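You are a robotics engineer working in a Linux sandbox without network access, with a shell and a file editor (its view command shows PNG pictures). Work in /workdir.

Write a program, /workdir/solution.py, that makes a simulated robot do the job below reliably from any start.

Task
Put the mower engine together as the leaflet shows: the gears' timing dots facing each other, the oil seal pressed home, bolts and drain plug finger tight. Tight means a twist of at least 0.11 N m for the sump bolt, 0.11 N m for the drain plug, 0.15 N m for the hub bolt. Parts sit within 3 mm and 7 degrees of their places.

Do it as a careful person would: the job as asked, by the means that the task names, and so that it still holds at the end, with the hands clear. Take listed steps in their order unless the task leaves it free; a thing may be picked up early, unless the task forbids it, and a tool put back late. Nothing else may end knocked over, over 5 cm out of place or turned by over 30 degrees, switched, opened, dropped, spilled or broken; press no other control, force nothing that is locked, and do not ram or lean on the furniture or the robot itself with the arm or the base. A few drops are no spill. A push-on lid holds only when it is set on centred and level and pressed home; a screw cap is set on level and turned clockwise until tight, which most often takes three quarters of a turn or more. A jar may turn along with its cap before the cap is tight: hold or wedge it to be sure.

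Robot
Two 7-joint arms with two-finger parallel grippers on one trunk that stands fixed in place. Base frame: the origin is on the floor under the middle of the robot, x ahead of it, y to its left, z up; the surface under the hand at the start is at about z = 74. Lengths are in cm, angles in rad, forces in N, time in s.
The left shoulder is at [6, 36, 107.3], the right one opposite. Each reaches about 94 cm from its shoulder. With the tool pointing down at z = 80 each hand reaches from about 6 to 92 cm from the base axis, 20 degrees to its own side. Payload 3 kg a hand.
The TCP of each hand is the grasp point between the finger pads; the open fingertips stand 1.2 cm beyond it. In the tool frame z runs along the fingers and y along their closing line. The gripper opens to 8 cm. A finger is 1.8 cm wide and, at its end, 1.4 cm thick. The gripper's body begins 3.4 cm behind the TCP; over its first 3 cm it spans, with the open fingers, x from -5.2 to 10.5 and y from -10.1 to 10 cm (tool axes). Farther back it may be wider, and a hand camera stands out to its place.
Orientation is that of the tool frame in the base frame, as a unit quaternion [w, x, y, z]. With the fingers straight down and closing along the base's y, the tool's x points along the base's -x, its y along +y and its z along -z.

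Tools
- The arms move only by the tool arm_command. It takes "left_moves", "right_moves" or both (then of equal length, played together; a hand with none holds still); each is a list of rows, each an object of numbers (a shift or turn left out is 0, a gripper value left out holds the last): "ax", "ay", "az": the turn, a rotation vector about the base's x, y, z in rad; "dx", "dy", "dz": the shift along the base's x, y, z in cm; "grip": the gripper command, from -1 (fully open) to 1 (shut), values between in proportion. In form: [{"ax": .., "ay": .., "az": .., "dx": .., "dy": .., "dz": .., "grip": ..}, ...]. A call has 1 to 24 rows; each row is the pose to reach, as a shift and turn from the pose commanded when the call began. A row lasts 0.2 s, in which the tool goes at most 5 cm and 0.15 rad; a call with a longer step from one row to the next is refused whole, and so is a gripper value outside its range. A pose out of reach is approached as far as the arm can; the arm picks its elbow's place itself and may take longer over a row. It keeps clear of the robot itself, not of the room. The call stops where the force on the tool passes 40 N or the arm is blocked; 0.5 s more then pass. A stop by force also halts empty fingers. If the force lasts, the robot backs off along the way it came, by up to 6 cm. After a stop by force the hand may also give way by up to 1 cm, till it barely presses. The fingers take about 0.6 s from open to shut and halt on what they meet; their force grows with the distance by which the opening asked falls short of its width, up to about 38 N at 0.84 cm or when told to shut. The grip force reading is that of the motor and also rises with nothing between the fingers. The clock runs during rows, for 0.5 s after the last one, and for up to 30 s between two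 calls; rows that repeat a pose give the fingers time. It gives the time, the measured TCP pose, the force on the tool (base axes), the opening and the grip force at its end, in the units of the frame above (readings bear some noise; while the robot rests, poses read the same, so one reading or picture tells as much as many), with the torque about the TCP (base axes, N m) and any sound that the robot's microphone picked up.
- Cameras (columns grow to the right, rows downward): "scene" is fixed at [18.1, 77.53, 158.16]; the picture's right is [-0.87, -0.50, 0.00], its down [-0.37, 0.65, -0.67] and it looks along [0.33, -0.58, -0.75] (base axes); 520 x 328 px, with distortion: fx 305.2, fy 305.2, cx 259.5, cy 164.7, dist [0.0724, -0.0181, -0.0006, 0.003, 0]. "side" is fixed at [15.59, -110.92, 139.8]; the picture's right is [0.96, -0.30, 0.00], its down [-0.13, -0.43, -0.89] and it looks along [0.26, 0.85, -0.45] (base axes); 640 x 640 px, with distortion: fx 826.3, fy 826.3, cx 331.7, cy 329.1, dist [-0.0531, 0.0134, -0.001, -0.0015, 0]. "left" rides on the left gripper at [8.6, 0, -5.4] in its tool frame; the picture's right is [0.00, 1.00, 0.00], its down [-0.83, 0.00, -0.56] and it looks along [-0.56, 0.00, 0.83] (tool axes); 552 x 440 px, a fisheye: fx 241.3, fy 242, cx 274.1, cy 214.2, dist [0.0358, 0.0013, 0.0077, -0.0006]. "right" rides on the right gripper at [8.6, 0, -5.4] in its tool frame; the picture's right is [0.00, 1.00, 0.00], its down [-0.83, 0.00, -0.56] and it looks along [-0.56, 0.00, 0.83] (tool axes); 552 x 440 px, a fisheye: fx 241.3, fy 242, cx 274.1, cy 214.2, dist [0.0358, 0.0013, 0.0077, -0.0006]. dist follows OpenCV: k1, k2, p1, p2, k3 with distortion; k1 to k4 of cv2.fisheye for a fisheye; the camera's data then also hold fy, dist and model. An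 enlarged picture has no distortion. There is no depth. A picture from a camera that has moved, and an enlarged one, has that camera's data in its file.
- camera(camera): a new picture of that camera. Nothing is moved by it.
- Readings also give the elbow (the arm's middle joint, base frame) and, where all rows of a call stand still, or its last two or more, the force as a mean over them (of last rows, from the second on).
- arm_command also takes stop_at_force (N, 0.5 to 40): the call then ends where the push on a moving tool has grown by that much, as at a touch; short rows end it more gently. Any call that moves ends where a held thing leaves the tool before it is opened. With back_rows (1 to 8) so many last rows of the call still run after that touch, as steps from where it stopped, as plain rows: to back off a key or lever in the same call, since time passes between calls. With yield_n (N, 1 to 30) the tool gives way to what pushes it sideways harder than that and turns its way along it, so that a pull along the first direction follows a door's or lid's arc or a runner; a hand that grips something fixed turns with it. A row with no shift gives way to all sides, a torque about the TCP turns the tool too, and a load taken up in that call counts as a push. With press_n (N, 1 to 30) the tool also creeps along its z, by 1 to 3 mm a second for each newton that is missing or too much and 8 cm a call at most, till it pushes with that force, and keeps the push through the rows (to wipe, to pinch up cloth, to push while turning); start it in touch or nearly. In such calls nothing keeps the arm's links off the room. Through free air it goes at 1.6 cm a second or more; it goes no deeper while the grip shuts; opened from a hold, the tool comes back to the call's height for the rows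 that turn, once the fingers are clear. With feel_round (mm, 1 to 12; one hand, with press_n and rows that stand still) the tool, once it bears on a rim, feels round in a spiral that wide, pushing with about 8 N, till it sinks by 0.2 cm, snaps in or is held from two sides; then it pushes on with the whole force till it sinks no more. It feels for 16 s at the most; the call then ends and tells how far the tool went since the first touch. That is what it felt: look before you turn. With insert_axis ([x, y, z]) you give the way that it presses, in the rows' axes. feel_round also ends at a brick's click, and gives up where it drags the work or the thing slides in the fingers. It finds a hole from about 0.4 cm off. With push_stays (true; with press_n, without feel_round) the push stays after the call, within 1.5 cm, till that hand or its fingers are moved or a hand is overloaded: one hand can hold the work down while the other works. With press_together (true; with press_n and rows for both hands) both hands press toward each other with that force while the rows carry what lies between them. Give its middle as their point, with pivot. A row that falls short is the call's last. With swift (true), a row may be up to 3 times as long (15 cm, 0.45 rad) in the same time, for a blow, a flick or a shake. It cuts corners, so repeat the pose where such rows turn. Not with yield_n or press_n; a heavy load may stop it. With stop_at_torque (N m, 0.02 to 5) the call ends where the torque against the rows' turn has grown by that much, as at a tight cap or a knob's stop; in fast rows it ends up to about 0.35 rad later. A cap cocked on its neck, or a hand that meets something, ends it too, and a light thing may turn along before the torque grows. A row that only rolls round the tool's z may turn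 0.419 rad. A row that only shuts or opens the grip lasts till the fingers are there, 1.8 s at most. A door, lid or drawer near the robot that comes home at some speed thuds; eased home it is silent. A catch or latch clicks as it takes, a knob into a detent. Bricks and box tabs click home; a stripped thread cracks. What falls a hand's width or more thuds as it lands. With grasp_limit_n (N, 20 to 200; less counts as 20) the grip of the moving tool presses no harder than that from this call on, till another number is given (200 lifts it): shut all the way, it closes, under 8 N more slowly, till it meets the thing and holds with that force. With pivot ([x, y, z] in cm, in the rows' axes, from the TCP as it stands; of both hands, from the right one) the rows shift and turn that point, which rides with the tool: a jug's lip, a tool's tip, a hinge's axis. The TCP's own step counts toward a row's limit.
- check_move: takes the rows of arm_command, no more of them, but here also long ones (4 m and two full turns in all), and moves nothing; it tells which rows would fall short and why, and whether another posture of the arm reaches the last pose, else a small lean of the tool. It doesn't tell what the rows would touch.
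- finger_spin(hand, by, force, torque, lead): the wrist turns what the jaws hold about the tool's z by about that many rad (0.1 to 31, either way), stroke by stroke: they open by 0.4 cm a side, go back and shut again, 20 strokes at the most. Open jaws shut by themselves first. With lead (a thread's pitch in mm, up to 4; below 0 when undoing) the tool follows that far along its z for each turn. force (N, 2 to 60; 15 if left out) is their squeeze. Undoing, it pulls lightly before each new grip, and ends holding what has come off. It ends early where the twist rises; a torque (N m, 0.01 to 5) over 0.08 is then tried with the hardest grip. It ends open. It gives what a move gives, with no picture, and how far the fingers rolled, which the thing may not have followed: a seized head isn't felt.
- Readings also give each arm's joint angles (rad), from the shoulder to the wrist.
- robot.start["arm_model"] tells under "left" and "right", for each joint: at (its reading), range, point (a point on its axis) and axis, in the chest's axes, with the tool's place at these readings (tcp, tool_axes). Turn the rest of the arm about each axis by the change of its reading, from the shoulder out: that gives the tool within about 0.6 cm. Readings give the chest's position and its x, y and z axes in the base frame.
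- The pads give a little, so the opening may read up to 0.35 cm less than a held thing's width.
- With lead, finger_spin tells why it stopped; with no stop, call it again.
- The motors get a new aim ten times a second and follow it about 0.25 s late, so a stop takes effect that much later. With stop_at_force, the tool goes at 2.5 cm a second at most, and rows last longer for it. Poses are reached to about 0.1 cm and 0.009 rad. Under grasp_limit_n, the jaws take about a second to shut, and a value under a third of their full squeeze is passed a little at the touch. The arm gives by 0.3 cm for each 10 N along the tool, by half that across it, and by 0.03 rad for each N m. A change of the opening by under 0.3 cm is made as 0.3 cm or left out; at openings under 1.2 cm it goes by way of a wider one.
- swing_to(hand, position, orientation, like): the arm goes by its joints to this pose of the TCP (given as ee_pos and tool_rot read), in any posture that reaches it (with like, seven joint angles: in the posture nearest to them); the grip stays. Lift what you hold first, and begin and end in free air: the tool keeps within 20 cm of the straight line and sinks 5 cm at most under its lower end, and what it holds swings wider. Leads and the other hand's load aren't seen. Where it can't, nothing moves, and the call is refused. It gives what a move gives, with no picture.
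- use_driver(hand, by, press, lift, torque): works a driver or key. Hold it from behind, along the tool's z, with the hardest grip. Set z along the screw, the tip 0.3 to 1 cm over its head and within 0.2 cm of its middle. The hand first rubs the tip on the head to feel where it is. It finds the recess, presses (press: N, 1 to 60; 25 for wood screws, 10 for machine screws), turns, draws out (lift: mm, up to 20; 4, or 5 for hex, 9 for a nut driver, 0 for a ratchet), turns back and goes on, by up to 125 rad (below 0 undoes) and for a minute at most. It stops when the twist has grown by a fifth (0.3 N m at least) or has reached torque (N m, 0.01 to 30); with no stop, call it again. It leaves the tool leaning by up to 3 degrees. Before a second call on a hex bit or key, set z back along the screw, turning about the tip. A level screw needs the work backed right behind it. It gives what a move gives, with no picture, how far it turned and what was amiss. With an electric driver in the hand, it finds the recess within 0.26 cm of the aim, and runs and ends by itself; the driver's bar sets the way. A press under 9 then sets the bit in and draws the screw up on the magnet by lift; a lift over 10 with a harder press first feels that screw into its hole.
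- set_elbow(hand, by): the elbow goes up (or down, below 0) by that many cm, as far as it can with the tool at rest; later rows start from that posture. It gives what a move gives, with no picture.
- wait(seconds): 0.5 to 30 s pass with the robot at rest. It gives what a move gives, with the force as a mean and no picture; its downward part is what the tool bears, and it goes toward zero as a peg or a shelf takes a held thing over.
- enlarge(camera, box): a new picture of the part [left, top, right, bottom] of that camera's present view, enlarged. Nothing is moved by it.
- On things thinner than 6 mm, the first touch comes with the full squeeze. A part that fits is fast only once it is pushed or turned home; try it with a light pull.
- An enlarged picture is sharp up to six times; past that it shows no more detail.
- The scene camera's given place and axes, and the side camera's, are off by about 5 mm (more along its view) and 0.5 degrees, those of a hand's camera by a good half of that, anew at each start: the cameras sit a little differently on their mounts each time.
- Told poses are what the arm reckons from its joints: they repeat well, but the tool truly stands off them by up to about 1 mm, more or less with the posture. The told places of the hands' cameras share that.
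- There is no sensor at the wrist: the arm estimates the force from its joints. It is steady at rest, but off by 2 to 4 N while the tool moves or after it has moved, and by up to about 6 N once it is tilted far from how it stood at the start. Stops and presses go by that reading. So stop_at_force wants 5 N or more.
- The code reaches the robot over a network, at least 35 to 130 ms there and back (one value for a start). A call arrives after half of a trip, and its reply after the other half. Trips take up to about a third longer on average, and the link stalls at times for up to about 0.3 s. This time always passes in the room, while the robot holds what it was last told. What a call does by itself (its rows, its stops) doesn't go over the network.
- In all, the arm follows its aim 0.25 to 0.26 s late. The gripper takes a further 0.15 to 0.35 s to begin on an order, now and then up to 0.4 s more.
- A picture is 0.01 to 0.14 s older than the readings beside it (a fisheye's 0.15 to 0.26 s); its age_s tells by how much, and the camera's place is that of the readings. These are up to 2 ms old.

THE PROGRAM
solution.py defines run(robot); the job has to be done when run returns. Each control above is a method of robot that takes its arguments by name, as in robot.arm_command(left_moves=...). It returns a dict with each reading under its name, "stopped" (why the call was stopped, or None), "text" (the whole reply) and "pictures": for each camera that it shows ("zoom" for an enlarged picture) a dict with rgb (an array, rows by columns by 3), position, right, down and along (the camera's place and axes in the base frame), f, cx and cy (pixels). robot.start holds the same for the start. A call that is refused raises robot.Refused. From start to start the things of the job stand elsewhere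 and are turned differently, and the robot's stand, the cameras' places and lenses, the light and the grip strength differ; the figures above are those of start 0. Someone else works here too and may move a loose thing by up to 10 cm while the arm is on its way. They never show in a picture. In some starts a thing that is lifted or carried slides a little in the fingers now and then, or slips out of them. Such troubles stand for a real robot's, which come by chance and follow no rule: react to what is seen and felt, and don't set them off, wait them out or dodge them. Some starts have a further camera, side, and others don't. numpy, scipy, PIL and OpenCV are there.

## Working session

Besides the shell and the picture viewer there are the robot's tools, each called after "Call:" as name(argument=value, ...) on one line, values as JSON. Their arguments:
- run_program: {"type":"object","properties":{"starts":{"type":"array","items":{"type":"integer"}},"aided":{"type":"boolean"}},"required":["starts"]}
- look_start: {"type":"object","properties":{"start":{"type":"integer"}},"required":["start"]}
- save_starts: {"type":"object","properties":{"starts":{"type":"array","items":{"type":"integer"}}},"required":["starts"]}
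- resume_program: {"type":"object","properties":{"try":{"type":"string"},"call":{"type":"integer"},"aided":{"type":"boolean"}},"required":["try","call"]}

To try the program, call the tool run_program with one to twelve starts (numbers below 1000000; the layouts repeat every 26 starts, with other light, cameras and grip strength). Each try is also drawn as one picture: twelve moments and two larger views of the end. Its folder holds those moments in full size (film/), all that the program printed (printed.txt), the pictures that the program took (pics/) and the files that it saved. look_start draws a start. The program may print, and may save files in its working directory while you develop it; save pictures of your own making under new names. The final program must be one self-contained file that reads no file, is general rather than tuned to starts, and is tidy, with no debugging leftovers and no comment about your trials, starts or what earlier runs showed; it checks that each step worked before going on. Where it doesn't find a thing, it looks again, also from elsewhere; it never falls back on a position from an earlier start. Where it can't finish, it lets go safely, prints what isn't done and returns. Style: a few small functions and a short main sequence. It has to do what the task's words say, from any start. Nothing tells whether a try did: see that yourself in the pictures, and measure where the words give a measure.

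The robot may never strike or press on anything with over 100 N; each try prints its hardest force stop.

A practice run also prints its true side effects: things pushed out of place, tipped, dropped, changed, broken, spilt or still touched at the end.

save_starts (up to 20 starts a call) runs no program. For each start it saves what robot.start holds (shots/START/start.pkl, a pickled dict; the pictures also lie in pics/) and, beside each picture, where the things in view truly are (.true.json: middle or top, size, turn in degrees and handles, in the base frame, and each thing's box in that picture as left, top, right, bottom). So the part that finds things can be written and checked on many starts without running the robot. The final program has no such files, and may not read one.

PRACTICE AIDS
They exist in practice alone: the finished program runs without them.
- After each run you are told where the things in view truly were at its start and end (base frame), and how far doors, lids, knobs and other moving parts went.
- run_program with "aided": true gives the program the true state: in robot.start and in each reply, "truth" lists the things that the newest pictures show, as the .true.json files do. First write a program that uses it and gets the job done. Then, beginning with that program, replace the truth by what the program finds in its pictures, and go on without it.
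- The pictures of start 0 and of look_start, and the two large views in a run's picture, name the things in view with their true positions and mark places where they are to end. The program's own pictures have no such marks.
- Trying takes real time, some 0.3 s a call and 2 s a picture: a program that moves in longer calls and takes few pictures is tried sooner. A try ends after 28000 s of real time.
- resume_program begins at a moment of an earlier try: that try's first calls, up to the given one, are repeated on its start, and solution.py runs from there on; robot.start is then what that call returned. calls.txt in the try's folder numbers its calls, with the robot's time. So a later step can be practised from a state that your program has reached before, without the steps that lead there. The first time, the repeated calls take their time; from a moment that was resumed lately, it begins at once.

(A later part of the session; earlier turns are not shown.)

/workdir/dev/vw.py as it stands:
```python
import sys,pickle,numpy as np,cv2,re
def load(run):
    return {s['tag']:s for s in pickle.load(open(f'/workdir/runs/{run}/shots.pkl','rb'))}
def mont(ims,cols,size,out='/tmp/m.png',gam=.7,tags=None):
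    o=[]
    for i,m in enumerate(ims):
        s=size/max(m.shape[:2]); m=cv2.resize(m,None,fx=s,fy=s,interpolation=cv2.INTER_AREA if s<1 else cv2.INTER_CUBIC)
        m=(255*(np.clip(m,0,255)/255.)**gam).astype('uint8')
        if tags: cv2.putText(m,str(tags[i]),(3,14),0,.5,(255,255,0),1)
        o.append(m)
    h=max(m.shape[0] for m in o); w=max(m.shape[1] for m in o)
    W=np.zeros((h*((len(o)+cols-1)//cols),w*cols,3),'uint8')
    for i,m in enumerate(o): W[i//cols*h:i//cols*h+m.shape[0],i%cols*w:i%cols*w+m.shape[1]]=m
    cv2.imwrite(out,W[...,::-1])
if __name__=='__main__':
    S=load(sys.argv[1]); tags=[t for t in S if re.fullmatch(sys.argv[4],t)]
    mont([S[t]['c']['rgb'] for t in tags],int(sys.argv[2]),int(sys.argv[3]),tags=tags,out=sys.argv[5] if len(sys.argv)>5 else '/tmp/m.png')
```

```bash
cd /workdir; cat src/a_geometry.py src/c_vision.py
```

```text
"""Assemble the mower engine in the order of its leaflet.

Every part is a small model made of upright prisms. The models are fitted to the edges in the hand
cameras' pictures, and the same prisms keep the hands clear of the bench. Lengths are in cm.
"""
import collections
import contextlib
import functools
import itertools
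import math

import cv2
import numpy as np
from scipy.spatial.transform import Rotation

inv = np.linalg.inv
norm = np.linalg.norm
rad = math.radians
X, Y, Z = np.eye(3)
LEANS = np.linspace(0, math.pi, 361)


# ------------------------------------------------------------------------------------- geometry

def turn(vector):
    return Rotation.from_rotvec(vector).as_matrix()


def pose(place=(0, 0, 0), axes=np.eye(3)):
    frame = np.eye(4)
    frame[:3, :3], frame[:3, 3] = axes, place
    return frame


def flat(x, y, z=0., yaw=0.):
    return pose((x, y, z), turn(yaw * Z))


def shifted(frame, shift):
    return pose(frame[:3, 3] + shift, frame[:3, :3])


def turned(frame, vector, centre):
    """The frame turned by a rotation vector about a point."""
    rotation = turn(vector)
    return pose(centre + rotation @ (frame[:3, 3] - centre), rotation @ frame[:3, :3])


def carry(frame, points):
    return np.asarray(points) @ frame[:3, :3].T + frame[:3, 3]


def rotation_between(start, end):
    return Rotation.from_matrix(end[:3, :3] @ start[:3, :3].T).as_rotvec()


def close(one, other, distance, angle):
    return norm((one - other)[:3, 3]) < distance and norm(rotation_between(one, other)) < angle


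def part_way(start, end, share):
    return shifted(turned(start, share * rotation_between(start, end), start[:3, 3]), share * (end - start)[:3, 3])


def heading(vector):
    return math.atan2(vector[1], vector[0])


def unit(vectors):
    return vectors / (norm(vectors, axis=-1, keepdims=True) + 1e-12)


def tilt_of(frame):
    return math.acos(np.clip(frame[2, 2], -1, 1))


def laid(frame):
    """The frame of a tilted thing, rolled so that its y axis is level."""
    return flat(*frame[:3, 3], heading(frame[:3, 2])) @ pose(axes=turn(tilt_of(frame) * Y))


def grid(*ranges):
    return np.array(list(itertools.product(*ranges)), float)


def hull(circles, steps):
    angles = (np.arange(steps) + .5) * 2 * math.pi / steps
    ring = np.c_[np.cos(angles), np.sin(angles)]
    points = (circles[:, None, :2] + circles[:, None, 2:] * ring).reshape(-1, 2)
    return cv2.convexHull(points.astype('f4'))[:, 0].astype(float)


class Prism:
    """An upright solid over the hull of circles (x, y, r); hollow, if it has a wall. seen names its clear edges."""

    def __init__(self, circles, low, high, wall=None, seen='top bottom side'):
        self.circles = np.array(circles, float).reshape(-1, 3)
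        self.low, self.high, self.wall, self.seen = low, high, wall, seen
        corners = hull(self.circles, 24)
        sides = np.roll(corners, -1, 0) - corners
        self.normals = unit(np.c_[sides[:, 1], -sides[:, 0]])
        self.offsets = (self.circles[:, :2] @ self.normals.T + self.circles[:, 2:]).max(0)
        self.planes = np.r_[np.c_[self.normals, 0 * self.offsets, self.offsets], [(*Z, high), (*-Z, -low)]].T
        self.middle = (corners.min(0) + corners.max(0)) / 2
        self.radius = norm(corners - self.middle, axis=1).max()

    def shows(self, edge, all_round):
        return edge in self.seen or all_round and self.seen

    def beside(self, points):
        """Level distance from the outer outline."""
        if len(self.circles) == 1:
            return norm(points[..., :2] - self.circles[0, :2], axis=-1) - self.circles[0, 2]
        return (points[..., :2] @ self.normals.T - self.offsets).max(-1)

    def gap(self, points):
        """Level distance from the material."""
        side = self.beside(points)
        return np.maximum(side, -side - self.wall) if self.wall else side

    def distance(self, points):
        side = self.gap(points)
        end = np.maximum(points[..., 2] - self.high, self.low - points[..., 2])
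        return np.hypot(np.maximum(side, 0), np.maximum(end, 0)) + np.minimum(np.maximum(side, end), 0)

    def hides(self, points, eye, skin=.025):
        ray = eye - points
        room, rate = self.planes[3] - skin - points @ self.planes[:3], ray @ self.planes[:3] + 1e-12
        enter = np.where(rate < 0, room / rate, 0).max(1, initial=0)
        leave = np.where(rate > 0, room / rate, 1).min(1, initial=1)
        hidden = enter < leave
        if self.wall:
            ends = points + np.stack([enter, leave])[..., None] * ray
            hidden &= self.beside(ends).max(0) > skin - self.wall
        return hidden

    def outlines(self, spacing):
        """Points along the outer and the inner outline, with normals that point into the air."""
        for inset, sign in ((0, 1), (self.wall, -1))[:2 if self.wall else 1]:
            corners = hull(self.circles - [0, 0, inset], 96)
            corners = np.r_[corners, corners[:1]]
            length = np.r_[0, np.cumsum(norm(np.diff(corners, axis=0), axis=1))]
            count = max(16, int(length[-1] / spacing))
            at = (np.arange(count) + .5) * length[-1] / count
            point, ahead, behind = (np.c_[np.interp(at + d, length, corners[:, 0]),
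                                          np.interp(at + d, length, corners[:, 1]), 0 * at] for d in (0, .02, -.02))
            yield point, sign * np.cross(unit(ahead - behind), Z)


class Gear(Prism):
    """A toothed disc; flank lists (radius, half width) from a tooth's root to its tip."""

    def __init__(self, count, first, flank, low, high):
        super().__init__([(0, 0, flank[-1][0] - .1)], low, high, seen='top')
        self.count, self.first, self.flank, self.radius = count, first, np.array(flank), flank[-1][0]

    def outlines(self, spacing):
        side = np.c_[self.flank, 0 * self.flank[:, 0]]
        side = np.r_[side * [1, -1, 1], side[::-1]]
        point, normal = (side[1:] + side[:-1]) / 2, np.cross(unit(side[1:] - side[:-1]), Z)
        turns = turn((self.first + np.arange(self.count) * 2 * math.pi / self.count)[:, None] * Z)
        yield (point @ turns.mT).reshape(-1, 3), (normal @ turns.mT).reshape(-1, 3)


def disc(radius, low, high, bore=0, at=(0, 0), **options):
    return Prism([(*at, radius)], low, high, radius - bore if bore else None, **options)


def box(x0, x1, y0, y1, low, high, **options):
    return Prism([(x, y, 0) for x in (x0, x1) for y in (y0, y1)], low, high, **options)


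def hexagon(width, low, high, at=(0, 0), **options):
    corners = [(at[0] + width / 3 ** .5 * math.sin(a), at[1] + width / 3 ** .5 * math.cos(a), 0)
               for a in np.arange(6) * math.pi / 3]
    return Prism(corners, low, high, **options)


class Model:
    """A union of prisms, with the edges that a camera can see on it."""

    def __init__(self, prisms, spacing=.15):
        self.prisms, self.spacing = prisms, spacing
        self.height = max(prism.high for prism in prisms)
        self.radius = max(norm(prism.middle) + prism.radius for prism in prisms)
        self.balls = np.array([(*prism.middle, (prism.low + prism.high) / 2,
                                math.hypot(prism.radius, (prism.high - prism.low) / 2)) for prism in prisms])

    def distance(self, points):
        return np.min([prism.distance(points) for prism in self.prisms], 0)

    def bare(self, points, owner):
        return np.all([(prism is owner) | (prism.distance(points) > 0) for prism in self.prisms], 0)

    def hides(self, points, eye):
        hidden = np.zeros(len(points), bool)
        if len(points):
            start = points.mean(0)
            ray, off = eye - start, self.balls[:, :3] - start
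            gaps = norm(off - np.outer(np.clip(off @ ray / (ray @ ray), 0, 1), ray), axis=1) - self.balls[:, 3]
            for k in np.flatnonzero(gaps < norm(points - start, axis=1).max()):
                hidden |= self.prisms[k].hides(points, eye)
        return hidden

    @functools.cache
    def creases(self, all_round):
        found = [np.zeros((0, 6))]
        for prism in self.prisms:
            for point, normal in prism.outlines(self.spacing):
                for name, z, inward in (('top', prism.high, -Z), ('bottom', prism.low, Z)):
                    if prism.shows(name, all_round):
                        edge = point + z * Z
                        bare = self.bare(edge + .03 * (normal + inward), prism)
                        found.append(np.c_[edge, np.cross(Z, normal)][bare])
        return np.concatenate(found)

    def edges(self, eye):
        """Rows of (point, tangent) that are visible from eye; more kinds of edge show from the side and from below."""
        all_round = bool(self.radius < 5 and eye[2] - self.height / 2 < .35 * norm(eye))
        found = [self.creases(all_round)]
        for prism in self.prisms:
            x, y, radius = prism.circles[0]
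            away = math.hypot(eye[0] - x, eye[1] - y)
            if prism.shows('side', all_round) and len(prism.circles) == 1 and away > 1.5 * radius:
                heights = np.arange(prism.low + self.spacing / 2, prism.high, self.spacing)
                for sign in (-1, 1):
                    angle = heading((eye[0] - x, eye[1] - y)) + sign * math.acos(radius / away)
                    normal = np.array([math.cos(angle), math.sin(angle), 0])
                    edge = np.array([x, y, 0]) + radius * normal + heights[:, None] * Z
                    found.append(np.c_[edge, np.tile(Z, (len(edge), 1))][self.bare(edge + .03 * normal, prism)])
        found = np.concatenate(found)
        return found[~self.hides(found[:, :3], eye)]

    def balance(self):
        """For a round thing that touches a floor at each of the LEANS: how high its origin and its weight are."""
        profile = np.array([(z, prism.radius) for prism in self.prisms for z in (prism.low, prism.high)])
        spine = np.arange(.02, self.height, .04)
        weight = np.max([prism.radius ** 2 * (prism.low < spine) * (spine < prism.high) for prism in self.prisms], 0)
        heights = (np.outer(np.sin(LEANS), profile[:, 1]) - np.outer(np.cos(LEANS), profile[:, 0])).max(1)
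        return heights, heights + np.cos(LEANS) * np.average(spine, weights=weight)

    def tipped(self, tilt):
        """The pose in which a round thing touches a floor, with its axis tilted towards x."""
        return pose(np.interp(tilt, LEANS, self.balance[0]) * Z, turn(tilt * Y))

    def settled(self, tilt):
        """The tilt at which a round thing comes to rest when it is let go at this one."""
        k = abs(LEANS - tilt).argmin()
        while k != (lower := max(0, k - 1) + self.balance[1][max(0, k - 1):k + 2].argmin()):
            k = lower
        return LEANS[k]

    def rests(self):
        """The tilts at which the thing can rest on a floor."""
        return [0.] if self.radius > 5 else sorted({self.settled(tilt) for tilt in LEANS[::20]})

    @functools.cache
    def skin(self, spacing):
        """Points spread over the outer surface."""
        found = []
        for prism in self.prisms:
            rim = next(prism.outlines(spacing))[0]
            rim = np.r_[rim, np.c_[prism.circles[:, :2], 0 * prism.circles[:, 2]]]
            heights = np.linspace(prism.low, prism.high, 2 + int((prism.high - prism.low) / spacing))
            found += [rim + z * Z for z in heights]
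            axis = np.arange(-prism.radius, prism.radius, spacing)
            lid = np.array([(*(prism.middle + (x, y)), 0) for x in axis for y in axis])
            found += [lid[prism.beside(lid) < 0] + z * Z for z in (prism.low, prism.high)]
        return np.concatenate(found)


# --------------------------------------------------------------------------------------- vision

TOP_HUE = np.array([-.115, .098], 'f4')


class View:
    """One picture with its camera; mount is the correction of the camera's told place."""

    def __init__(self, picture, mount, screens=()):
        self.lens, self.rgb, self.screens = picture, picture.get('rgb'), list(screens)
        u, _, v = np.linalg.svd(np.c_[picture['right'], picture['down'], picture['along']])
        self.told = pose(picture['position'], u @ v)
        self.set_mount(mount)

    def set_mount(self, mount):
        self.mount = np.array(mount, float)
        self.frame = self.told @ pose(mount[:3], turn(mount[3:]))
        self.eye = self.frame[:3, 3]

    def pixels(self, points):
        x, y, z = np.moveaxis((points - self.eye) @ self.frame[:3, :3], -1, 0)
        if self.lens.get('model') == 'fisheye':
            off = np.hypot(x, y) + 1e-9
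            angle = np.arctan2(off, z)
            gain = angle * np.polyval([*self.lens['dist'][::-1], 1], angle ** 2) / off
        else:
            gain = 1 / np.maximum(z, .1)
        return np.stack([self.lens['f'] * gain * x + self.lens['cx'],
                         self.lens.get('fy', self.lens['f']) * gain * y + self.lens['cy']], -1)

    def scale(self, point):
        """Pixels per cm at a point."""
        return self.lens['f'] / max(2., (point - self.eye) @ self.frame[:3, 2])

    def covers(self, pixels, border=3):
        middle = (np.array(self.rgb.shape[1::-1]) - 1) / 2
        return np.logical_and(*(abs(pixels[..., k] - middle[k]) < middle[k] - border for k in (0, 1)))

    def sees(self, points, screens=()):
        clear = self.covers(self.pixels(points))
        for model, frame in (*self.screens, *screens):
            back = inv(frame)
            clear[clear] = ~model.hides(carry(back, points[clear]), carry(back, self.eye))
        return clear

    def tones(self):
        return cv2.GaussianBlur(np.sqrt(self.rgb.astype('f4') + 4), (0, 0), 1.1)

    def hues(self):
        """Log ratios of red to green and of green to blue, balanced on the green bench top."""
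        hues = -np.diff(np.log(self.tones), axis=-1)
        green = (hues[..., 0] < -.05) & (hues[..., 1] > 0)
        return hues - (np.median(hues[green], 0) - TOP_HUE) if green.mean() > .1 else hues

    @property
    def green(self):
        return (self.hues[..., 0] < -.06) & (self.hues[..., 1] > -.02)

    def likeness(self, hue):
        """How well each pixel has a hue, from 0 to 1."""
        hue = np.array(hue, 'f4')
        nearest = np.clip(self.hues @ hue / (hue @ hue), .6, 1.4)[..., None] * hue
        return np.exp(-(norm(self.hues - nearest, axis=-1) / (.065 + .15 * norm(hue))) ** 2)

    def outlined(self, screens, margin=.2):
        """Which pixels show the screens, or lie within a margin of them."""
        covered = np.zeros(self.rgb.shape[:2], 'u1')
        for model, frame in screens:
            for prism in model.prisms:
                rims = [carry(frame, np.r_[rim + prism.low * Z, rim + prism.high * Z] + margin * np.r_[out, out])
                        for rim, out in prism.outlines(1.)]
                rims = [rim[(rim - self.eye) @ self.frame[:3, 2] > 1] for rim in rims[:1 + (prism.high < 1)]]
                if min(map(len, rims)) > 2:
                    shapes = [cv2.convexHull(self.pixels(rim).round().astype('i4')) for rim in rims]
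                    cv2.fillPoly(covered, shapes, 1)
        return covered > 0

    def reddened(self):
        """The same view with only its redness as tones."""
        view = View(self.lens, self.mount, self.screens)
        view.tones = np.maximum(self.tones[..., :1] - self.tones[..., 1:2], -.3).repeat(3, -1)
        return view

    def sample(self, pixels):
        grid = pixels.astype('f4').reshape(len(pixels), -1, 2)
        return cv2.remap(self.tones, grid, None, cv2.INTER_LINEAR, borderMode=cv2.BORDER_REPLICATE).reshape(
            *pixels.shape[:-1], 3)

    def slope(self, across, down):
        return cv2.Sobel(self.tones, -1, across, down, scale=1 / 8)

    def grain(self):
        """The slope of the tones that noise alone gives."""
        return max(.02, float(np.percentile(norm(self.slope(1, 0)[::3, ::3], axis=-1), 45)))

    def edge_maps(self):
        """How clearly each pixel lies on an edge, for eight directions of the edge's normal."""
        dx, dy = self.slope(1, 0), self.slope(0, 1)
        xx, xy, yy = ((a * b).sum(-1) for a, b in ((dx, dx), (dx, dy), (dy, dy)))
        across = [np.sqrt(np.maximum(0, xx * math.cos(a) ** 2 + xy * math.sin(2 * a) + yy * math.sin(a) ** 2))
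                  for a in np.arange(8) * math.pi / 8]
        excess = np.stack([across[k] - 1.5 * across[k - 4] for k in range(8)], -1) - 1.5 * self.grain
        return (255 * np.tanh(np.maximum(excess, 0) / (.05 + 2 * self.grain))).astype('u1')

    def model_edges(self, model, frame, screens):
        """The visible edge points of a model and their normals in the picture."""
        edges = model.edges(carry(inv(frame), self.eye))
        edges = edges[self.sees(carry(frame, edges[:, :3]), screens)]
        points = carry(frame, edges[:, :3])
        along = self.pixels(carry(frame, edges[:, :3] + .01 * edges[:, 3:])) - self.pixels(points)
        return points, unit(along[:, ::-1] * [1, -1])

    def match(self, pixels, normals, reach):
        """For each pixel, how far along its normal the likeliest edge lies, and whether there is one."""
        steps = np.arange(-math.ceil(reach) - 2, math.ceil(reach) + 3.)
        profile = self.sample(pixels[:, None] + normals[:, None] * steps[:, None])
        slope, steps = norm(profile[:, 2:] - profile[:, :-2], axis=-1) / 2, steps[2:-2]
        before, here, after = slope[:, :-2], slope[:, 1:-1], slope[:, 2:]
        peak = (here >= before) & (here > after) & (here > .02 + 2.5 * self.grain)
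        best = np.argmax(peak * np.sqrt(here) * np.exp(-1.2 * (steps / reach) ** 2), 1)
        rows = np.arange(len(pixels)), best
        fraction = (before - after)[rows] / np.minimum(2 * (before - 2 * here + after)[rows], -1e-6)
        return steps[best] + np.clip(fraction, -.5, .5), peak[rows]


def search(model, views, frames, shifts, step, screens=()):
    """Edge scores of the model, for each of the frames under each of the shifts."""
    scores, counts = np.zeros((2, len(frames), len(shifts)))
    for view in views:
        width = 1 + 2 * int(.6 * step * view.scale(frames[0][:3, 3]))
        maps = cv2.dilate(view.edge_maps, cv2.getStructuringElement(cv2.MORPH_ELLIPSE, (width, width)))
        for k, frame in enumerate(frames):
            points, normals = view.model_edges(model, frame, screens)
            some = slice(None, None, 1 + len(points) // 160)
            pixels = view.pixels(points[some] + shifts[:, None])
            inside = view.covers(pixels)
            u, v = np.moveaxis((pixels + .5).astype(int) * inside[..., None], -1, 0)
            way = np.round(np.arctan2(normals[some, 1], normals[some, 0]) * 8 / math.pi).astype(int) % 8
            scores[k] += (maps[v, u, way] * inside).sum(1) / 255
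            counts[k] += inside.sum(1)
    return scores / np.maximum(counts, 1 + .6 * counts.max())


def likeliest(model, views, frames, shifts, step, screens=(), pull=.05):
    """The best of the searched poses; pull is what a cm of shift costs."""
    scores = search(model, views, frames, shifts, step, screens) - pull * norm(shifts, axis=1)
    k, j = np.unravel_index(scores.argmax(), scores.shape)
    return shifted(frames[k], shifts[j])


def refine(model, views, frame, slack, reach=.3, screens=(), axes=np.eye(3), centre=(0, 0, 0)):
    """Fit a model's pose to the pictures' edges; returns the pose and the share of edges that fit.

    slack is the spread of shift along the first three of the axes, and of turn (about centre) round
    the last three. Six more numbers set the cameras' mount free as well.
    """
    slack = np.r_[slack, np.zeros(12 - len(slack))]
    free, mount, middle = np.flatnonzero(slack), views[0].mount, carry(frame, centre)

    def state(x):
        for view in views if slack[6:].any() else ():
            view.set_mount(mount + x[6:])
        return shifted(turned(frame, axes[:, -3:] @ x[3:6], middle), axes[:, :3] @ x[:3])

    x, share = np.zeros(12), 0.
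    for spread in np.geomspace(reach, .05, 3 + int(reach / .1)).tolist() + [.05]:
        now, pairs, total = state(x), [], 0
        for view in views:
            points, normals = view.model_edges(model, now, screens)
            total += len(points)
            if len(points):
                width, pixels = max(2., spread * view.scale(middle)), view.pixels(points)
                offset, found = view.match(pixels, normals, width)
                goals = (pixels * normals).sum(1) + offset
                pairs.append((view, carry(inv(now), points[found]), normals[found], goals[found], .3 * width))

        def misses(x):
            now = state(x)
            return np.concatenate([((view.pixels(carry(now, points)) * normals).sum(1) - goals) / sigma
                                   for view, points, normals, goals, sigma in pairs])

        if sum(len(pair[1]) for pair in pairs) < 12:
            return frame, 0.
        miss, prior = misses(x), x[free] / slack[free]
        rates = np.array([(misses(x + 1e-3 * slack * (np.arange(12) == k)) - miss) / 1e-3 for k in free]).T
        step = np.zeros(len(free))
        for _ in range(6):
            weighted = rates.T * .3 / (1 + (miss + rates @ step) ** 2) ** 1.5
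            step = -np.linalg.solve(weighted @ rates + np.eye(len(free)), weighted @ miss + prior)
        x[free] += step * slack[free]
        share = np.exp(-(miss + rates @ step) ** 2 / 8).sum() / total
    return state(x), share
```

```bash
cd /workdir; cat dev/dry.py dev/prelude.py dev/full.py dev/soft.py dev/ed.py; cat dev/hard.sh; cat dev/lg
```

```text
"""offline dry run of the planning: actions teleport"""
from lib import *
def first_stocks():
    runs={}
    for p in sorted(glob.glob('/workdir/runs/0*_start*')):
        m=re.match(r'(\d+)_start(\d+)$',p.split('/')[-1])
        if m and int(m[1])>=34 and glob.glob(p+'/state_*') and os.path.exists(p+'/start.pkl'):
            n=min(int(q[-8:-4]) for q in glob.glob(p+'/state_*'))
            if n<140 and state(p.split('/')[-1],n)['extra'].get('after')=='stock': runs[int(m[2])]=(p.split('/')[-1],n)
    return runs
def seat_it(scene,t,seat):
    t.frame,t.seated=seat,True
    if t.kind in THREADED: t.frame=raised(t.frame,THREADS[t.kind].home+scene.level-t.place[2])
def upto(run,n,stop):
    scene=offline(run,n)
    for kind in FITS:
        if kind==stop: break
        for t,seat in zip(scene.loose(kind),scene.seats(kind)): seat_it(scene,t,seat)
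    return scene
def settle(scene,t,frame):
    t.frame=frame; m=t.middle; tilt=t.model.settled(tilt_of(frame)) if t.model.radius<5 else 0
    if abs(tilt-tilt_of(frame))>.05:
        t.frame=flat(0,0,scene.floor(t.foot),heading(frame[:3,2]))@t.model.tipped(tilt); t.frame=shifted(t.frame,(m-t.middle)*(1,1,0))
def dry(scene,kind,things=None,most=8):
    out=[]
    for _ in range(most):
        ts,seats=things or scene.loose(kind),scene.seats(kind)
        if not ts: return out+['MISSING'],False
        options=[(plan,t) for t in ts for seat in seats if (plan:=scene.plan(t,seat))]
        if options:
            plan,t=min(options,key=lambda o:o[0].cost)
            if plan.cost>6: out.append(f'cost {plan.cost:.1f}')
            seat_it(scene,t,min(seats,key=lambda seat:norm((seat-plan.seat)[:3,3]))); return out,True
        for t,plan,action in ways_out(scene,ts):
            if plan: break
        else: return out+[f'NONE {rel(scene,ts[0].frame)[:3,3].round(1)}'],False
        if action is nudge:
            w=unit((plan.seat-t.frame)[:3,3]); out.append(f'nudge {plan.cost:.1f} {w[:2].round(1)} o{plan.opening}'); f=shifted(t.frame,3.2*w); t.frame=f; settle(scene,t,raised(f,scene.floor(t.foot)-t.foot[2]))
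        else:
            out.append(f'{"shift" if t.kind==kind else "shift "+t.kind} {plan.cost:.1f} {np.degrees(tilt_of(t.frame)):.0f}>{np.degrees(tilt_of(plan.seat)):.0f}'); settle(scene,t,plan.seat)
    return out+['ENDLESS'],False
if __name__=='__main__':
    runs=first_stocks()
    for s in [int(a) for a in sys.argv[1].split(',')]:
        if s not in runs: continue
        scene=offline(*runs[s]); res=[]; t0=time.time()
        for kind in FITS:
            while scene.seats(kind):
                out,ok=dry(scene,kind)
                if out: res.append(f'{kind}: '+', '.join(out))
                if not ok:
                    t=(scene.loose(kind) or [None])[0]
                    if t is None: t=Thing(kind,scene.seats(kind)[0]); scene.things.append(t)
                    seat_it(scene,t,scene.seats(kind)[0])
        print(s,res,f'{time.time()-t0:.0f}s',flush=True)


# ===================================================================================== DEV ONLY
import pickle, time, os, sys, traceback
_print = print
def print(*a, **k):
    with open('log.txt', 'a') as g: _print(*a, file=g)
    if a and str(a[0]).startswith(('TROUBLE', 'Not done', 'Done', 'SUM')): _print(*a, flush=True)
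np.set_printoptions(precision=3, suppress=True, linewidth=200)
def _show(T): return f'{T[:3,3]-_S["origin"]} yaw {np.degrees(heading(T[:3,0])):.1f} axis {T[:3,2]}'
_S = dict(origin=np.zeros(3), n=0, k=0, fits=[], verbose=True)
class Logged:
    def __init__(s, robot, start=None):
        s._r, s.Refused, s.start = robot, robot.Refused, start or robot.start
    def __getattr__(s, name):
        f = getattr(s._r, name)
        def call(**kw):
            w0 = time.time()
            try: r = f(**kw)
            except s.Refused as e:
                print('   REFUSED', name, {k: v for k, v in kw.items() if not k.endswith('moves')}, e); raise
            _S['n'] += 1; _S['last'] = r if 't' in r else _S.get('last', {})
            if name in ('enlarge', 'camera'):
                if r.get('truth'):
                    with open('truth.pkl', 'ab') as g: pickle.dump((_S['n'], r['truth']), g)
                for p in r['pictures'].values(): p['call'] = _S['n']
                return r
            h = kw.get('hand') or ('left' if 'left_moves' in kw else 'right')
            notes = [l for l in r['text'].split('\n') if not l.startswith(('left_', 'right_', 't:', 'chest', 'stops so')) and 'joints allow' not in l]
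            if name == 'check_move': print('   check', notes); return r
            if _S['verbose'] or notes:
                R = Rotation.from_quat(np.roll(r[h + '_tool_rot'], -1)).as_matrix()
                rows = kw.get(h + '_moves'); opt = {k: v for k, v in kw.items() if not k.endswith('moves') and k not in ('hand', 'position', 'orientation', 'like')}
                ask = '' if not rows else f'{len(rows)}x' + str([round(rows[-1].get(k, 0), 2) for k in ('dx', 'dy', 'dz', 'ax', 'ay', 'az')]) + (f' g{4-4*rows[-1]["grip"]:.1f}' if 'grip' in rows[-1] else '')
                jd = f' dq {np.abs(np.array(kw["like"])-r[h+"_joint angles"]).max():.2f} q {r[h+"_joint angles"]}' if 'like' in kw else ''
                print(f'   {_S["n"]} t{r["t"]:.0f} {name[:5]} {h[0]} {ask} {opt or ""} -> {np.round(np.array(r[h+"_ee_pos"])-_S["origin"],2).tolist()} side {np.degrees(heading(R[:,0])):.0f} tilt {np.degrees(np.arccos(min(1,-R[2,2]))):.1f} F{r[h+"_wrist_force"]} M{r[h+"_ft_torque"]} o{r[h+"_opening"]} g{r[h+"_grasp_force"]}{jd} w{time.time()-w0:.0f}', *[n[:260] for n in notes])
            return r
        return call
def _name(model):
    return next((k for k, m in MODELS.items() if m is model), 'case' if model is CASE else 'other')
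def _overlay(view, model, T, screens):
    im = np.ascontiguousarray((255 * (view.rgb / 255.) ** .7).astype('u1'))
    P, n = view.model_edges(model, T, screens)
    if len(P):
        px = view.pixels(P); sc = view.scale(T[:3, 3]); off, ok = view.match(px, n, max(2, .05 * sc))
        for u, o, f in zip(px, off, ok):
            cv2.circle(im, (int(u[0] * 16), int(u[1] * 16)), 14, (0, 255, 0) if f and abs(o) < max(1, .025 * sc) else (255, 0, 255), -1, cv2.LINE_AA, 4)
    return im
_refine = refine
def refine(model, views, frame, slack, reach=.3, screens=(), *a, **k):
    T, share = _refine(model, views, frame, slack, reach, screens, *a, **k)
    if _S.get('quiet'): return T, share
    _S['k'] += 1; tag = f'fit_{_S["n"]:04d}_{_S["k"]:03d}_{_name(model).replace(" ", "")}'
    print(f'  {tag} share {share:.2f} at {_show(T)} moved {T[:3,3]-frame[:3,3]} turned {np.degrees(rotation_between(frame,T))}')
    cv2.imwrite(tag + '.jpg', _overlay(views[-1], model, T, screens)[..., ::-1], [1, 85])
    return T, share
_look = Hand.look
def _logged_look(s, *a, **k):
    v = _look(s, *a, **k)
    with open('views.pkl', 'ab') as f: pickle.dump(dict(call=_S['n'], hand=s.name, tool=s.tool, opening=s.opening, mount=s.mount.copy(), lens={k: x for k, x in v.lens.items() if k != 'rgb'}), f)
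    return v
Hand.look = _logged_look
def truth(robot, *names):
    r = robot.camera(camera='scene')
    seen = {(t['name'], tuple(t['centre'])): t for t in (r.get('truth') or [])}
    print('  TRUTH', [(t['name'], np.round(np.array(t['centre']) - _S['origin'], 2).tolist(), t['yaw'] + 90, t['tilt']) for t in seen.values() if any(n in t['name'] for n in names)])
def checkpoint(scene, **extra):
    things = [(t.kind, t.frame, t.seated, None if t.kind != 'obstacle' else [(p.circles, p.low, p.high) for p in t.model.prisms]) for t in scene.things]
    pickle.dump(dict(n=_S['n'], bench=scene.bench, bare=scene.bare, things=things, mounts=[h.mount for h in scene.hands], extra=extra), open(f'state_{_S["n"]:04d}.pkl', 'wb'))
    print('CHECKPOINT', _S['n'], extra)
def load_scene(st, hands):
    for h, m in zip(hands, st['mounts']): h.mount = m
    scene = Scene(hands); scene.place_engine(st['bench']); scene.bare = st.get('bare')
    for kind, frame, seated, prisms in st['things'][2:]:
        t = Thing(kind, frame, LEAFLET if kind == 'leaflet' else prisms and Model([Prism(*p, seen='') for p in prisms])); t.seated = seated; scene.things.append(t)
    return scene
def restore(robot, path):
    st = pickle.load(open(path, 'rb')); _S['n'] = st['n']; _S['origin'] = st['bench'][:3, 3]
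    robot = Logged(robot, pickle.load(open(os.path.dirname(path) + '/start.pkl', 'rb')))
    readings = dict(robot.start); hands = [Hand(robot, n, readings) for n in ('left', 'right')]
    scene = load_scene(st, hands)
    hands[0].call('wait', seconds=.5)
    for h in hands: h.aim = h.tool
    return robot, scene
def _arg(a): return f'{a.kind}@{np.round(a.middle - _S["origin"], 1).tolist()}' + ('' if a.upright else f'/{np.degrees(tilt_of(a.frame)):.0f}') if isinstance(a, Thing) else a if isinstance(a, str) else f'{a.hand.name} cost {a.cost:.1f} w{a.width} o{a.opening} to {np.round(a.seat[:3,3]-_S["origin"],1).tolist()}/{np.degrees(tilt_of(a.seat)):.0f}' if isinstance(a, Plan) else f'{a:.2f}' if isinstance(a, float) else ''
def _trace(name, after=None):
    f = globals()[name]
    def g(scene, *a, **k):
        print('>>', name, _S['n'], f't{_S.get("last", {}).get("t", 0):.0f}', *map(_arg, a)); r = f(scene, *a, **k)
        if after: after(scene, r, *a)
        return r
    globals()[name] = g
def _done(scene, r, *a):
    truth(scene.hands[0].robot, '' if not a else (a[0] if isinstance(a[0], str) else a[0].kind).split()[0]) if _S.get('aided') else 0
    checkpoint(scene, after=list(map(_arg, a)))
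def _stock(scene, r, *a):
    print('STOCK', [_arg(t) for t in scene.things[2:] if not t.seated and t.kind != 'obstacle'], sum(t.kind == 'obstacle' for t in scene.things)); checkpoint(scene, after='stock')
_trace('install', _done); _trace('tighten', _done); _trace('press_seal', _done); _trace('take_stock', _stock)
_trace('gauge', lambda scene, r, hand, thing, *a: print(f'GAUGE {thing.kind} {r[0][2,3]-thing.place[2]:.2f} z {r[0][2,3]-scene.level:.2f} share {r[1]:.2f}'))
_trace('approach', lambda scene, r, *a: r or print('REPLAN'))
for _n in ('pick', 'insert', 'shift', 'nudge', 'set_down', 'push', 'withdraw', 'reseat_dowel'): _trace(_n)
_twist = Hand.twist
def _tw(s, *a):
    r = _twist(s, *a); print(f'TWIST {r:.2f}'); return r
Hand.twist = _tw
_place = Scene.place_engine
def _p(s, b): _S['origin'] = b[:3, 3]; print('BENCH', b[:3, 3], np.degrees(heading(b[:3, 0]))); _place(s, b)
Scene.place_engine = _p
def _quietly(f):
    def g(*a, **k):
        q = _S.get('quiet'); _S['quiet'] = True
        try: return f(*a, **k)
        finally: _S['quiet'] = q
    return g
Survey.find = _quietly(Survey.find); calibrate = _quietly(calibrate); find_case = _quietly(find_case)
_halo = halo
def halo(*a):
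    _S['halo'] = r = _halo(*a); return r
_confirm = Survey.confirm
def _c(s, thing, *a):
    _S['quiet'] = False; r = _confirm(s, thing, *a); _S['quiet'] = True; print('CONFIRM', _arg(thing) + 'L' * thing.lying, r, f'halo {_S.get("halo", 0):.2f}'); return r
Survey.confirm = _c
_identify = _quietly(identify)
def identify(scene, thing, views):
    lead = _arg(thing); r = _identify(scene, thing, views); _S['k'] += 1
    print('EXAMINE', _S['n'], lead, '->', _arg(thing), f'score {r:.2f} halo {_S["halo"]:.2f}', 'buried' * bool(buried(scene, thing)))
    for j, v in enumerate(views): cv2.imwrite(f'fit_{_S["n"]:04d}_{_S["k"]:03d}{j}_id{thing.kind.replace(" ", "")}.jpg', _overlay(v, thing.model, thing.frame, scene.screens(thing))[..., ::-1], [1, 85])
    return r
_leads = Survey.leads
def _l(s, kind):
    r = _leads(s, kind); print('LEADS', kind, 'trail', np.round(s.scene.trail - _S['origin'], 1), [np.round(p - _S['origin']).astype(int).tolist() for p in r[:8]]); return r
Survey.leads = _l
_withdraw = withdraw
def withdraw(scene):
    _withdraw(scene)
    if _S.get('aided') and scene.task: truth(scene.hands[0].robot, scene.task.split()[0])
_run = run
def begin(robot):
    pickle.dump({k: v for k, v in robot.start.items()} | {'pictures': {k: v for k, v in robot.start['pictures'].items() if k in ('left', 'right')}}, open('start.pkl', 'wb'))
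    _S['aided'] = bool(robot.start.get('truth'))
    return Logged(robot)
def run(robot):
    try: _run(begin(robot))
    except Exception: print('TROUBLE crash', _tb())
    print('SUM', f't{_S["last"]["t"]:.0f}', _S['n'], 'calls', f'cpu {time.process_time():.0f}', [l.strip()[9:] for l in open('log.txt') if l.startswith('Trouble')])
def _tb():
    t, e, tb = sys.exc_info()
    return f'{t.__name__}: {e} @ ' + ' < '.join(f'{f.name}:{f.lineno}' for f in traceback.extract_tb(tb)[::-1] if f.name != 'g')[:300]

ATTEMPTS = 4
FORCED = .1
_rng = np.random.default_rng(int(time.time() * 1000) % 2 ** 31)
_ferry, _swing = ferry, Hand.glide
def ferry(scene, hand, goal, joints):
    _S['drop_in'] = _rng.integers(1, 6) if not scene.setbacks and _rng.random() < FORCED and hand.load.kind != 'cover' else 0
    try: _ferry(scene, hand, goal, joints)
    finally: _S['drop_in'] = 0
def _sw(hand, *a):
    r = _swing(hand, *a)
    if _S.get('drop_in'):
        _S['drop_in'] -= 1
        if not _S['drop_in']:
            thing, hand.load = hand.load, None; hand.grip(hand.opening + 1.2); hand.load, hand.origin = thing, None
            raise Trouble(f'the {thing.kind} was let fall at {np.round((hand.tool @ inv(hand.grasp))[:3, 3] - _S["origin"]).astype(int).tolist()}')
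    return r
Hand.glide = _sw
def run(robot):
    robot = begin(robot); readings = dict(robot.start); failed = []
    scene = Scene([Hand(robot, name, readings) for name in ('left', 'right')])
    try:
        persist(set_up, scene)
        for kind in list(FITS):
            try:
                scene.task = kind
                while scene.seats(kind): persist(install, scene, kind)
                if kind == 'seal': persist(press_seal, scene, next(t for t in scene.things if t.kind == kind))
            except Exception as e:
                print('TROUBLE', kind, str(e) if isinstance(e, Trouble) else _tb()); failed.append(kind)
                with contextlib.suppress(Trouble): withdraw(scene)
                FITS[kind] = FITS[kind]._replace(seats=[])
                if kind == 'cover': break
    except Exception: print('TROUBLE crash', _tb())
    print('SUM', f't{_S["last"]["t"]:.0f}', _S['n'], 'calls', f'cpu {time.process_time():.0f}', 'FAILED', failed, [l.strip()[13:] for l in open('log.txt') if l.startswith('Trouble')])
def sub(p,a,b):
    p='/workdir/src/'+p+'.py'*(not p.endswith('.py')) if '/' not in p else p
    s=open(p).read(); assert s.count(a)==1,(p,a,s.count(a)); open(p,'w').write(s.replace(a,b))
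def between(p,a,b,new):
    p='/workdir/src/'+p+'.py'*(not p.endswith('.py')) if '/' not in p else p
    s=open(p).read(); i=s.index(a); j=s.index(b,i) if b else len(s); open(p,'w').write(s[:i]+new+s[j:])
#!/bin/sh
# hard contacts of a run
for d in /workdir/runs/$1*; do grep -nE 'passed its limit|leant on|blocked' $d/log.txt | sed -E "s/M\[[^]]*\]//; s/\{[^}]*\}//; s/[0-9]+x\[[^]]*\]//; s/^[0-9]+: +/${d##*start} /; s/stopped in row.*passed its limit//; s/\(the readings.*//; s/hardest press.*//" | cut -c1-170; done
#!/bin/bash
# lg RUN FROM TO [regex] [width]: compact log between call numbers
awk -v a=$2 -v b=$3 '/^ +[0-9]+ t/{n=$1} /^>>/{n=$3} n>=a && n<=b' /workdir/runs/$1/log.txt | sed -E 's/ M\[[^]]*\]//; s/ q \[[^]]*\]//; s/; the commanded pose.*//; s/\(the readings are from.*//; s/, -?0\.0, -?0\.0, -?0\.0\]/]/; s/the force on the tool changed by as much as was asked/TOUCH/; s/stop_at_force/saf/; s/np.float64//g; s/ turned \[0. 0. 0.\]//; s/ axis \[0. 0. 1.\]//; s/ +/ /g; s/, /,/g' | grep -E "${4:-.}" | cut -c1-${5:-180}
```

```bash
cd /workdir; ls runs/047_start13 | head -20; ls runs/047_start13/state* | wc -l; grep -n -i "gasket" runs/047_start13/log.txt | cut -c1-220 | head -40
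```

```text
calls.txt
film
film.png
fit_0058_001_cover.jpg
fit_0058_002_cover.jpg
fit_0062_003_crankgear.jpg
fit_0062_004_crankgear.jpg
fit_0066_005_strainer.jpg
fit_0066_006_strainer.jpg
fit_0070_007_sumpbolt.jpg
fit_0070_008_sumpbolt.jpg
fit_0070_009_sumpbolt.jpg
fit_0070_010_sumpbolt.jpg
fit_0070_011_sumpbolt.jpg
fit_0070_012_sumpbolt.jpg
fit_0070_013_sumpbolt.jpg
fit_0070_014_sumpbolt.jpg
fit_0074_015_sumpbolt.jpg
fit_0074_016_sumpbolt.jpg
fit_0074_017_sumpbolt.jpg
28
104:STOCK ['leaflet@[28.0, 11.0, 13.0]', 'gasket@[9.7, -29.0, 1.2]', 'cover@[-9.3, 21.3, 2.7]', 'camshaft@[10.3, 17.2, 4.0]', 'hub@[19.9, 17.1, 1.6]', 'pulley@[1.6, 39.6, 0.9]', 'crank gear@[31.3, 40.9, 1.1]', 'washer@[-
445:>> install 371 t838 gasket
446:>> approach 371 t838 gasket@[9.7, -29.0, 1.2] right cost 5.7 w0.87 o1.77 to [0.0, 0.0, 8.8]/0
452:  fit_0378_101_gasket share 0.80 at [  9.696 -29.001   1.166] yaw -0.1 axis [0. 0. 1.] moved [-0.004 -0.033  0.003] turned [0.    0.    0.252]
455:  fit_0381_102_gasket share 0.75 at [  9.693 -28.989   1.157] yaw -0.1 axis [0. 0. 1.] moved [-0.003  0.012 -0.009] turned [0.    0.    0.242]
456:>> pick 381 t868 gasket@[9.7, -29.0, 1.2] right cost 5.7 w0.87 o1.77 to [0.0, 0.0, 8.8]/0
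462:  fit_0386_103_gasket share 0.29 at [  9.762 -28.902   7.153] yaw -0.0 axis [ 0. -0.  1.] moved [ 0.005  0.117 -0.024] turned [0.    0.    0.121]
463:  fit_0386_104_gasket share 0.38 at [  9.894 -29.336   7.131] yaw 3.5 axis [ 0.023 -0.049  0.999] moved [ 0.137 -0.317 -0.046] turned [2.868 1.236 3.605]
464:  fit_0386_105_gasket share 0.93 at [  9.816 -29.763   7.157] yaw 7.7 axis [ 0.006 -0.001  1.   ] moved [-0.263 -0.068 -0.02 ] turned [0.034 0.331 0.058]
470:  fit_0392_106_gasket share 0.81 at [ 0.025 -0.019  9.968] yaw -0.1 axis [-0.006 -0.003  1.   ] moved [-0.067 -0.001  0.019] turned [ 0.001  0.001 -0.187]
471:  fit_0392_107_gasket share 0.82 at [ 0.024 -0.023  9.956] yaw -0.1 axis [-0.005 -0.003  1.   ] moved [-0.068 -0.005  0.008] turned [-0.009  0.059 -0.212]
477:>> gauge 398 t913  gasket@[0.0, 0.0, 8.1] 2.33
479:  fit_0400_110_gasket share 0.71 at [-0.125  0.053  8.066] yaw 1.0 axis [0. 0. 1.] moved [-0.04  -0.022  0.108] turned [0.    0.    1.058]
480:GAUGE gasket 0.11 z 8.11 share 0.71
481:CHECKPOINT 400 {'after': ['gasket']}
```

```bash
cd /workdir; dev/lg 047_start13 381 400 . 230; cat dev/lib.py | head -70; grep -h "GAUGE gasket" runs/04*/log.txt | awk '{print $3,$7}' | tr '\n' ';'
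```

```text
>> pick 381 t868 gasket@[9.7,-29.0,1.2] right cost 5.7 w0.87 o1.77 to [0.0,0.0,8.8]/0
 382 t870 arm_c r 2x[0.0,0.0,0.0] g1.8 -> [14.79,-26.42,5.47] side -82 tilt 30.2 F[-1.4,-1.0,1.0] o1.73 g0.1 w1
 383 t872 arm_c r 9x[-0.0,-0.01,-3.49] {'saf': 10.0} -> [14.85,-26.41,1.96] side -82 tilt 30.2 F[-2.5,-0.5,1.0] o1.73 g0.0 w1
 384 t874 arm_c r 2x[0.0,0.0,0.0] g0.0 {'grasp_limit_n': 20} -> [14.85,-26.41,1.96] side -82 tilt 30.2 F[-2.6,-0.3,1.2] o0.72 g25.9 w2
>> insert 384 t874 right cost 5.7 w0.87 o1.77 to [0.0,0.0,8.8]/0
 385 t878 arm_c r 9x[0.0,0.0,6.05] {'saf': 30} -> [14.84,-26.45,7.98] side -82 tilt 30.2 F[-1.6,-1.2,0.6] o0.72 g25.1 w5
 fit_0386_103_gasket share 0.29 at [ 9.762 -28.902 7.153] yaw -0.0 axis [ 0. -0. 1.] moved [ 0.005 0.117 -0.024] turned [0. 0. 0.121]
 fit_0386_104_gasket share 0.38 at [ 9.894 -29.336 7.131] yaw 3.5 axis [ 0.023 -0.049 0.999] moved [ 0.137 -0.317 -0.046] turned [2.868 1.236 3.605]
 fit_0386_105_gasket share 0.93 at [ 9.816 -29.763 7.157] yaw 7.7 axis [ 0.006 -0.001 1. ] moved [-0.263 -0.068 -0.02 ] turned [0.034 0.331 0.058]
 387 t885 arm_c r 6x[-0.02,7.18,6.15,-0.01,-0.02,-0.05] {'saf': 16} -> [14.77,-19.22,14.12] side -86 tilt 30.7 F[-1.4,-1.8,0.9] o0.72 g25.4 w9
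 388 t891 arm_c r 6x[-1.6,7.28,8.93,-0.0,-0.01,-0.04] {'saf': 16} -> [13.2,-11.97,23.1] side -88 tilt 30.8 F[-1.4,-1.5,1.4] o0.72 g25.5 w8
 389 t895 arm_c r 5x[-3.07,7.28,0.37,0.0,0.0,-0.03] {'saf': 16} -> [10.15,-4.7,23.42] side -90 tilt 30.5 F[-1.6,-1.2,0.7] o0.72 g25.6 w5
 390 t899 arm_c r 5x[-4.7,7.28,0.0,0.01,0.01,-0.02] {'saf': 16} -> [5.42,2.6,23.44] side -90 tilt 30.1 F[-1.7,-0.1,0.4] o0.72 g25.3 w6
 391 t906 arm_c r 15x[0.0,0.0,-12.6] {'saf': 10.0} -> [5.5,2.61,10.84] side -90 tilt 30.1 F[-2.8,-1.0,0.2] o0.72 g25.3 w8
 fit_0392_106_gasket share 0.81 at [ 0.025 -0.019 9.968] yaw -0.1 axis [-0.006 -0.003 1. ] moved [-0.067 -0.001 0.019] turned [ 0.001 0.001 -0.187]
 fit_0392_107_gasket share 0.82 at [ 0.024 -0.023 9.956] yaw -0.1 axis [-0.005 -0.003 1. ] moved [-0.068 -0.005 0.008] turned [-0.009 0.059 -0.212]
 fit_0394_108_case share 0.85 at [-0.036 -0.025 -0.045] yaw -0.1 moved [ 0.044 -0.025 0.075]
 395 t908 arm_c r 3x[0.01,-0.02,-0.45] {'saf': 16} -> [5.43,2.55,10.35] side -90 tilt 30.5 F[-1.8,-0.3,1.5] o0.72 g25.7 w2
 396 t910 arm_c r 6x[0.0,0.0,-0.77] {'saf': 10} -> [5.42,2.58,9.65] side -90 tilt 30.6 F[-1.1,-0.5,1.4] o0.72 g26.2 w3
 397 t911 arm_c r 2x[0.0,0.0,0.0] g1.7 -> [5.4,2.6,9.55] side -90 tilt 30.3 F[-2.0,-1.7,1.3] o1.63 g0.1 w2
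 398 t913 arm_c r 7x[-0.05,-0.0,2.43] -> [5.45,2.56,12.05] side -90 tilt 30.2 F[-1.7,-1.3,-0.2] o1.63 g0.1 w1
>> gauge 398 t913 gasket@[0.0,0.0,8.1] 2.33
 fit_0400_109_case share 0.77 at [-0.005 -0.006 -0.042] yaw -0.1 moved [-0.005 -0.006 -0.042]
 fit_0400_110_gasket share 0.71 at [-0.125 0.053 8.066] yaw 1.0 moved [-0.04 -0.022 0.108] turned [0. 0. 1.058]
GAUGE gasket 0.11 z 8.11 share 0.71
CHECKPOINT 400 {'after': ['gasket']}
>> install 400 t913 cover
>> approach 400 t913 cover@[-9.3,21.3,2.7] left cost 3.8 w4.36 o5.260000000000001 to [0.0,0.0,8.1]/0
"""dev: load all src modules into one namespace + drawing helpers"""
import sys,glob,pickle,re,time
sys.path.insert(0,'/workdir/dev')
for f in sorted(glob.glob('/workdir/src/[a-y]_*.py')):
    exec(compile(open(f).read(),f,'exec'),globals())
from vw import load,mont
np.set_printoptions(precision=3,suppress=True,linewidth=170)
def qpose(s): q=s['q']; return pose(s['p'],Rotation.from_quat([q[1],q[2],q[3],q[0]]).as_matrix())
def overlay(view,items,screens=(),crop=None,size=None):
    im=view.rgb.copy()
    allp=[]
    k=1 if crop is None else 2
    im=cv2.resize(im,None,fx=k,fy=k,interpolation=cv2.INTER_CUBIC)
    for model,T in items:
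        P,n=view.model_edges(model,T,screens)
        if not len(P): continue
        px=view.pixels(P); off,ok=view.match(px,n,max(2,.05*view.scale(T[:3,3]))); allp.append(px)
        for u,o,f in zip(px,off,ok):
            u=(u+.5)*k-.5
            cv2.circle(im,(int(u[0]*16),int(u[1]*16)),12,(0,255,0) if f and abs(o)<max(1,.025*view.scale(T[:3,3])) else (255,0,255),-1,cv2.LINE_AA,4)
    if crop is not None and allp:
        p=np.concatenate(allp)*k; c=(p.min(0)+p.max(0))/2; h=(p.max(0)-p.min(0)).max()/2*crop+10
        im=cv2.getRectSubPix(im,(int(2*h),int(2*h)),tuple(map(float,c)))
    return im
def show(T): return f'{T[:3,3]} yaw {np.degrees(heading(T[:3,0])):.2f} axis {T[:3,2]}'
import json
def truths(n):
    T={}
    for f in glob.glob(f'/workdir/shots/{n}/pics/*.true.json'):
        d=json.load(open(f))
        for t in (d if isinstance(d,list) else d['things']): T[(t['name'],tuple(t['centre']))]=t
    return list(T.values())
def true_bench(n):
    g=[t for t in truths(n) if 'gasket' in t['name']][0]['centre']; return flat(g[0]-8.1,g[1]+26.6,74)
def start(n): return pickle.load(open(f'/workdir/shots/{n}/start.pkl','rb'))
import os
def run_views(run, mounts=None):
    """call number -> View of each look of a run"""
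    d=rundir(run); logs=[]
    with open(d+'/views.pkl','rb') as f:
        while True:
            try: logs.append(pickle.load(f))
            except EOFError: break
    pics=[(p,json.load(open(p[:-4]+'.json'))) for p in sorted(glob.glob(d+'/pics/*.png'),key=lambda p:int(p.split('/')[-1].split('_')[0])) if re.search('zoom|left|right',p.split('/')[-1])]
    out={}
    for l in logs[::-1]:
        while pics:
            p,j=pics.pop()
            if np.allclose(j['position'],l['lens']['position'],atol=.02) and abs(j['f']-l['lens']['f'])<.5: break
        else: raise KeyError(l['call'])
        v=View({**l['lens'],'rgb':np.ascontiguousarray(cv2.imread(p)[...,::-1])},l['mount'],[(Model(HAND_BODY+fingers(l['opening'])),l['tool'])])
        v.tool,v.hand,v.call=l['tool'],l['hand'],l['call']; out[l['call']]=v
    return dict(sorted(out.items()))
def state(run,n): return pickle.load(open(rundir(run)+f'/state_{n:04d}.pkl','rb'))
def survey_run(n): return sorted(glob.glob(f'/workdir/runs/03[4-9]_start{n}'))[-1].split('/')[-1]
def rundir(run): return sorted(glob.glob(f'/workdir/runs/{run}*'),key=len)[0]
class _FakeRobot:
    Refused=RuntimeError
    def __init__(s,start): s.start=start
def offline(run,n):
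    """Scene of a checkpoint, with hands that cannot move"""
    st=state(run,n); start=pickle.load(open(rundir(run)+'/start.pkl','rb')); r=_FakeRobot(start); readings=dict(start)
    hands=[Hand(r,k,readings) for k in ('left','right')]
    for h,m in zip(hands,st['mounts']): h.mount=m
    scene=Scene(hands); scene.place_engine(st['bench']); scene.bare=st.get('bare')
    for kind,frame,seated,prisms in st['things'][2:]:
        t=Thing(kind,frame,LEAFLET if kind=='leaflet' else prisms and Model([Prism(*p,seen='') for p in prisms])); t.seated=seated; scene.things.append(t)
    return scene
def rel(scene,T): return inv(scene.bench)@T
def plan_map(scene,centre=(0,0),half=45,size=700,mark=None):
0.02 0.89;0.03 0.89;-0.19 0.93;0.05 0.94;-0.21 0.94;0.02 0.93;-0.02 0.86;-0.06 0.92;-0.16 0.91;0.04 0.92;0.01 0.92;0.04 0.91;-0.06 0.84;0.02 0.89;0.02 0.94;0.11 0.71;-0.14 0.93;-0.12 0.93;-0.01 0.93;0.06 0.91;-0.04 0.93;
```

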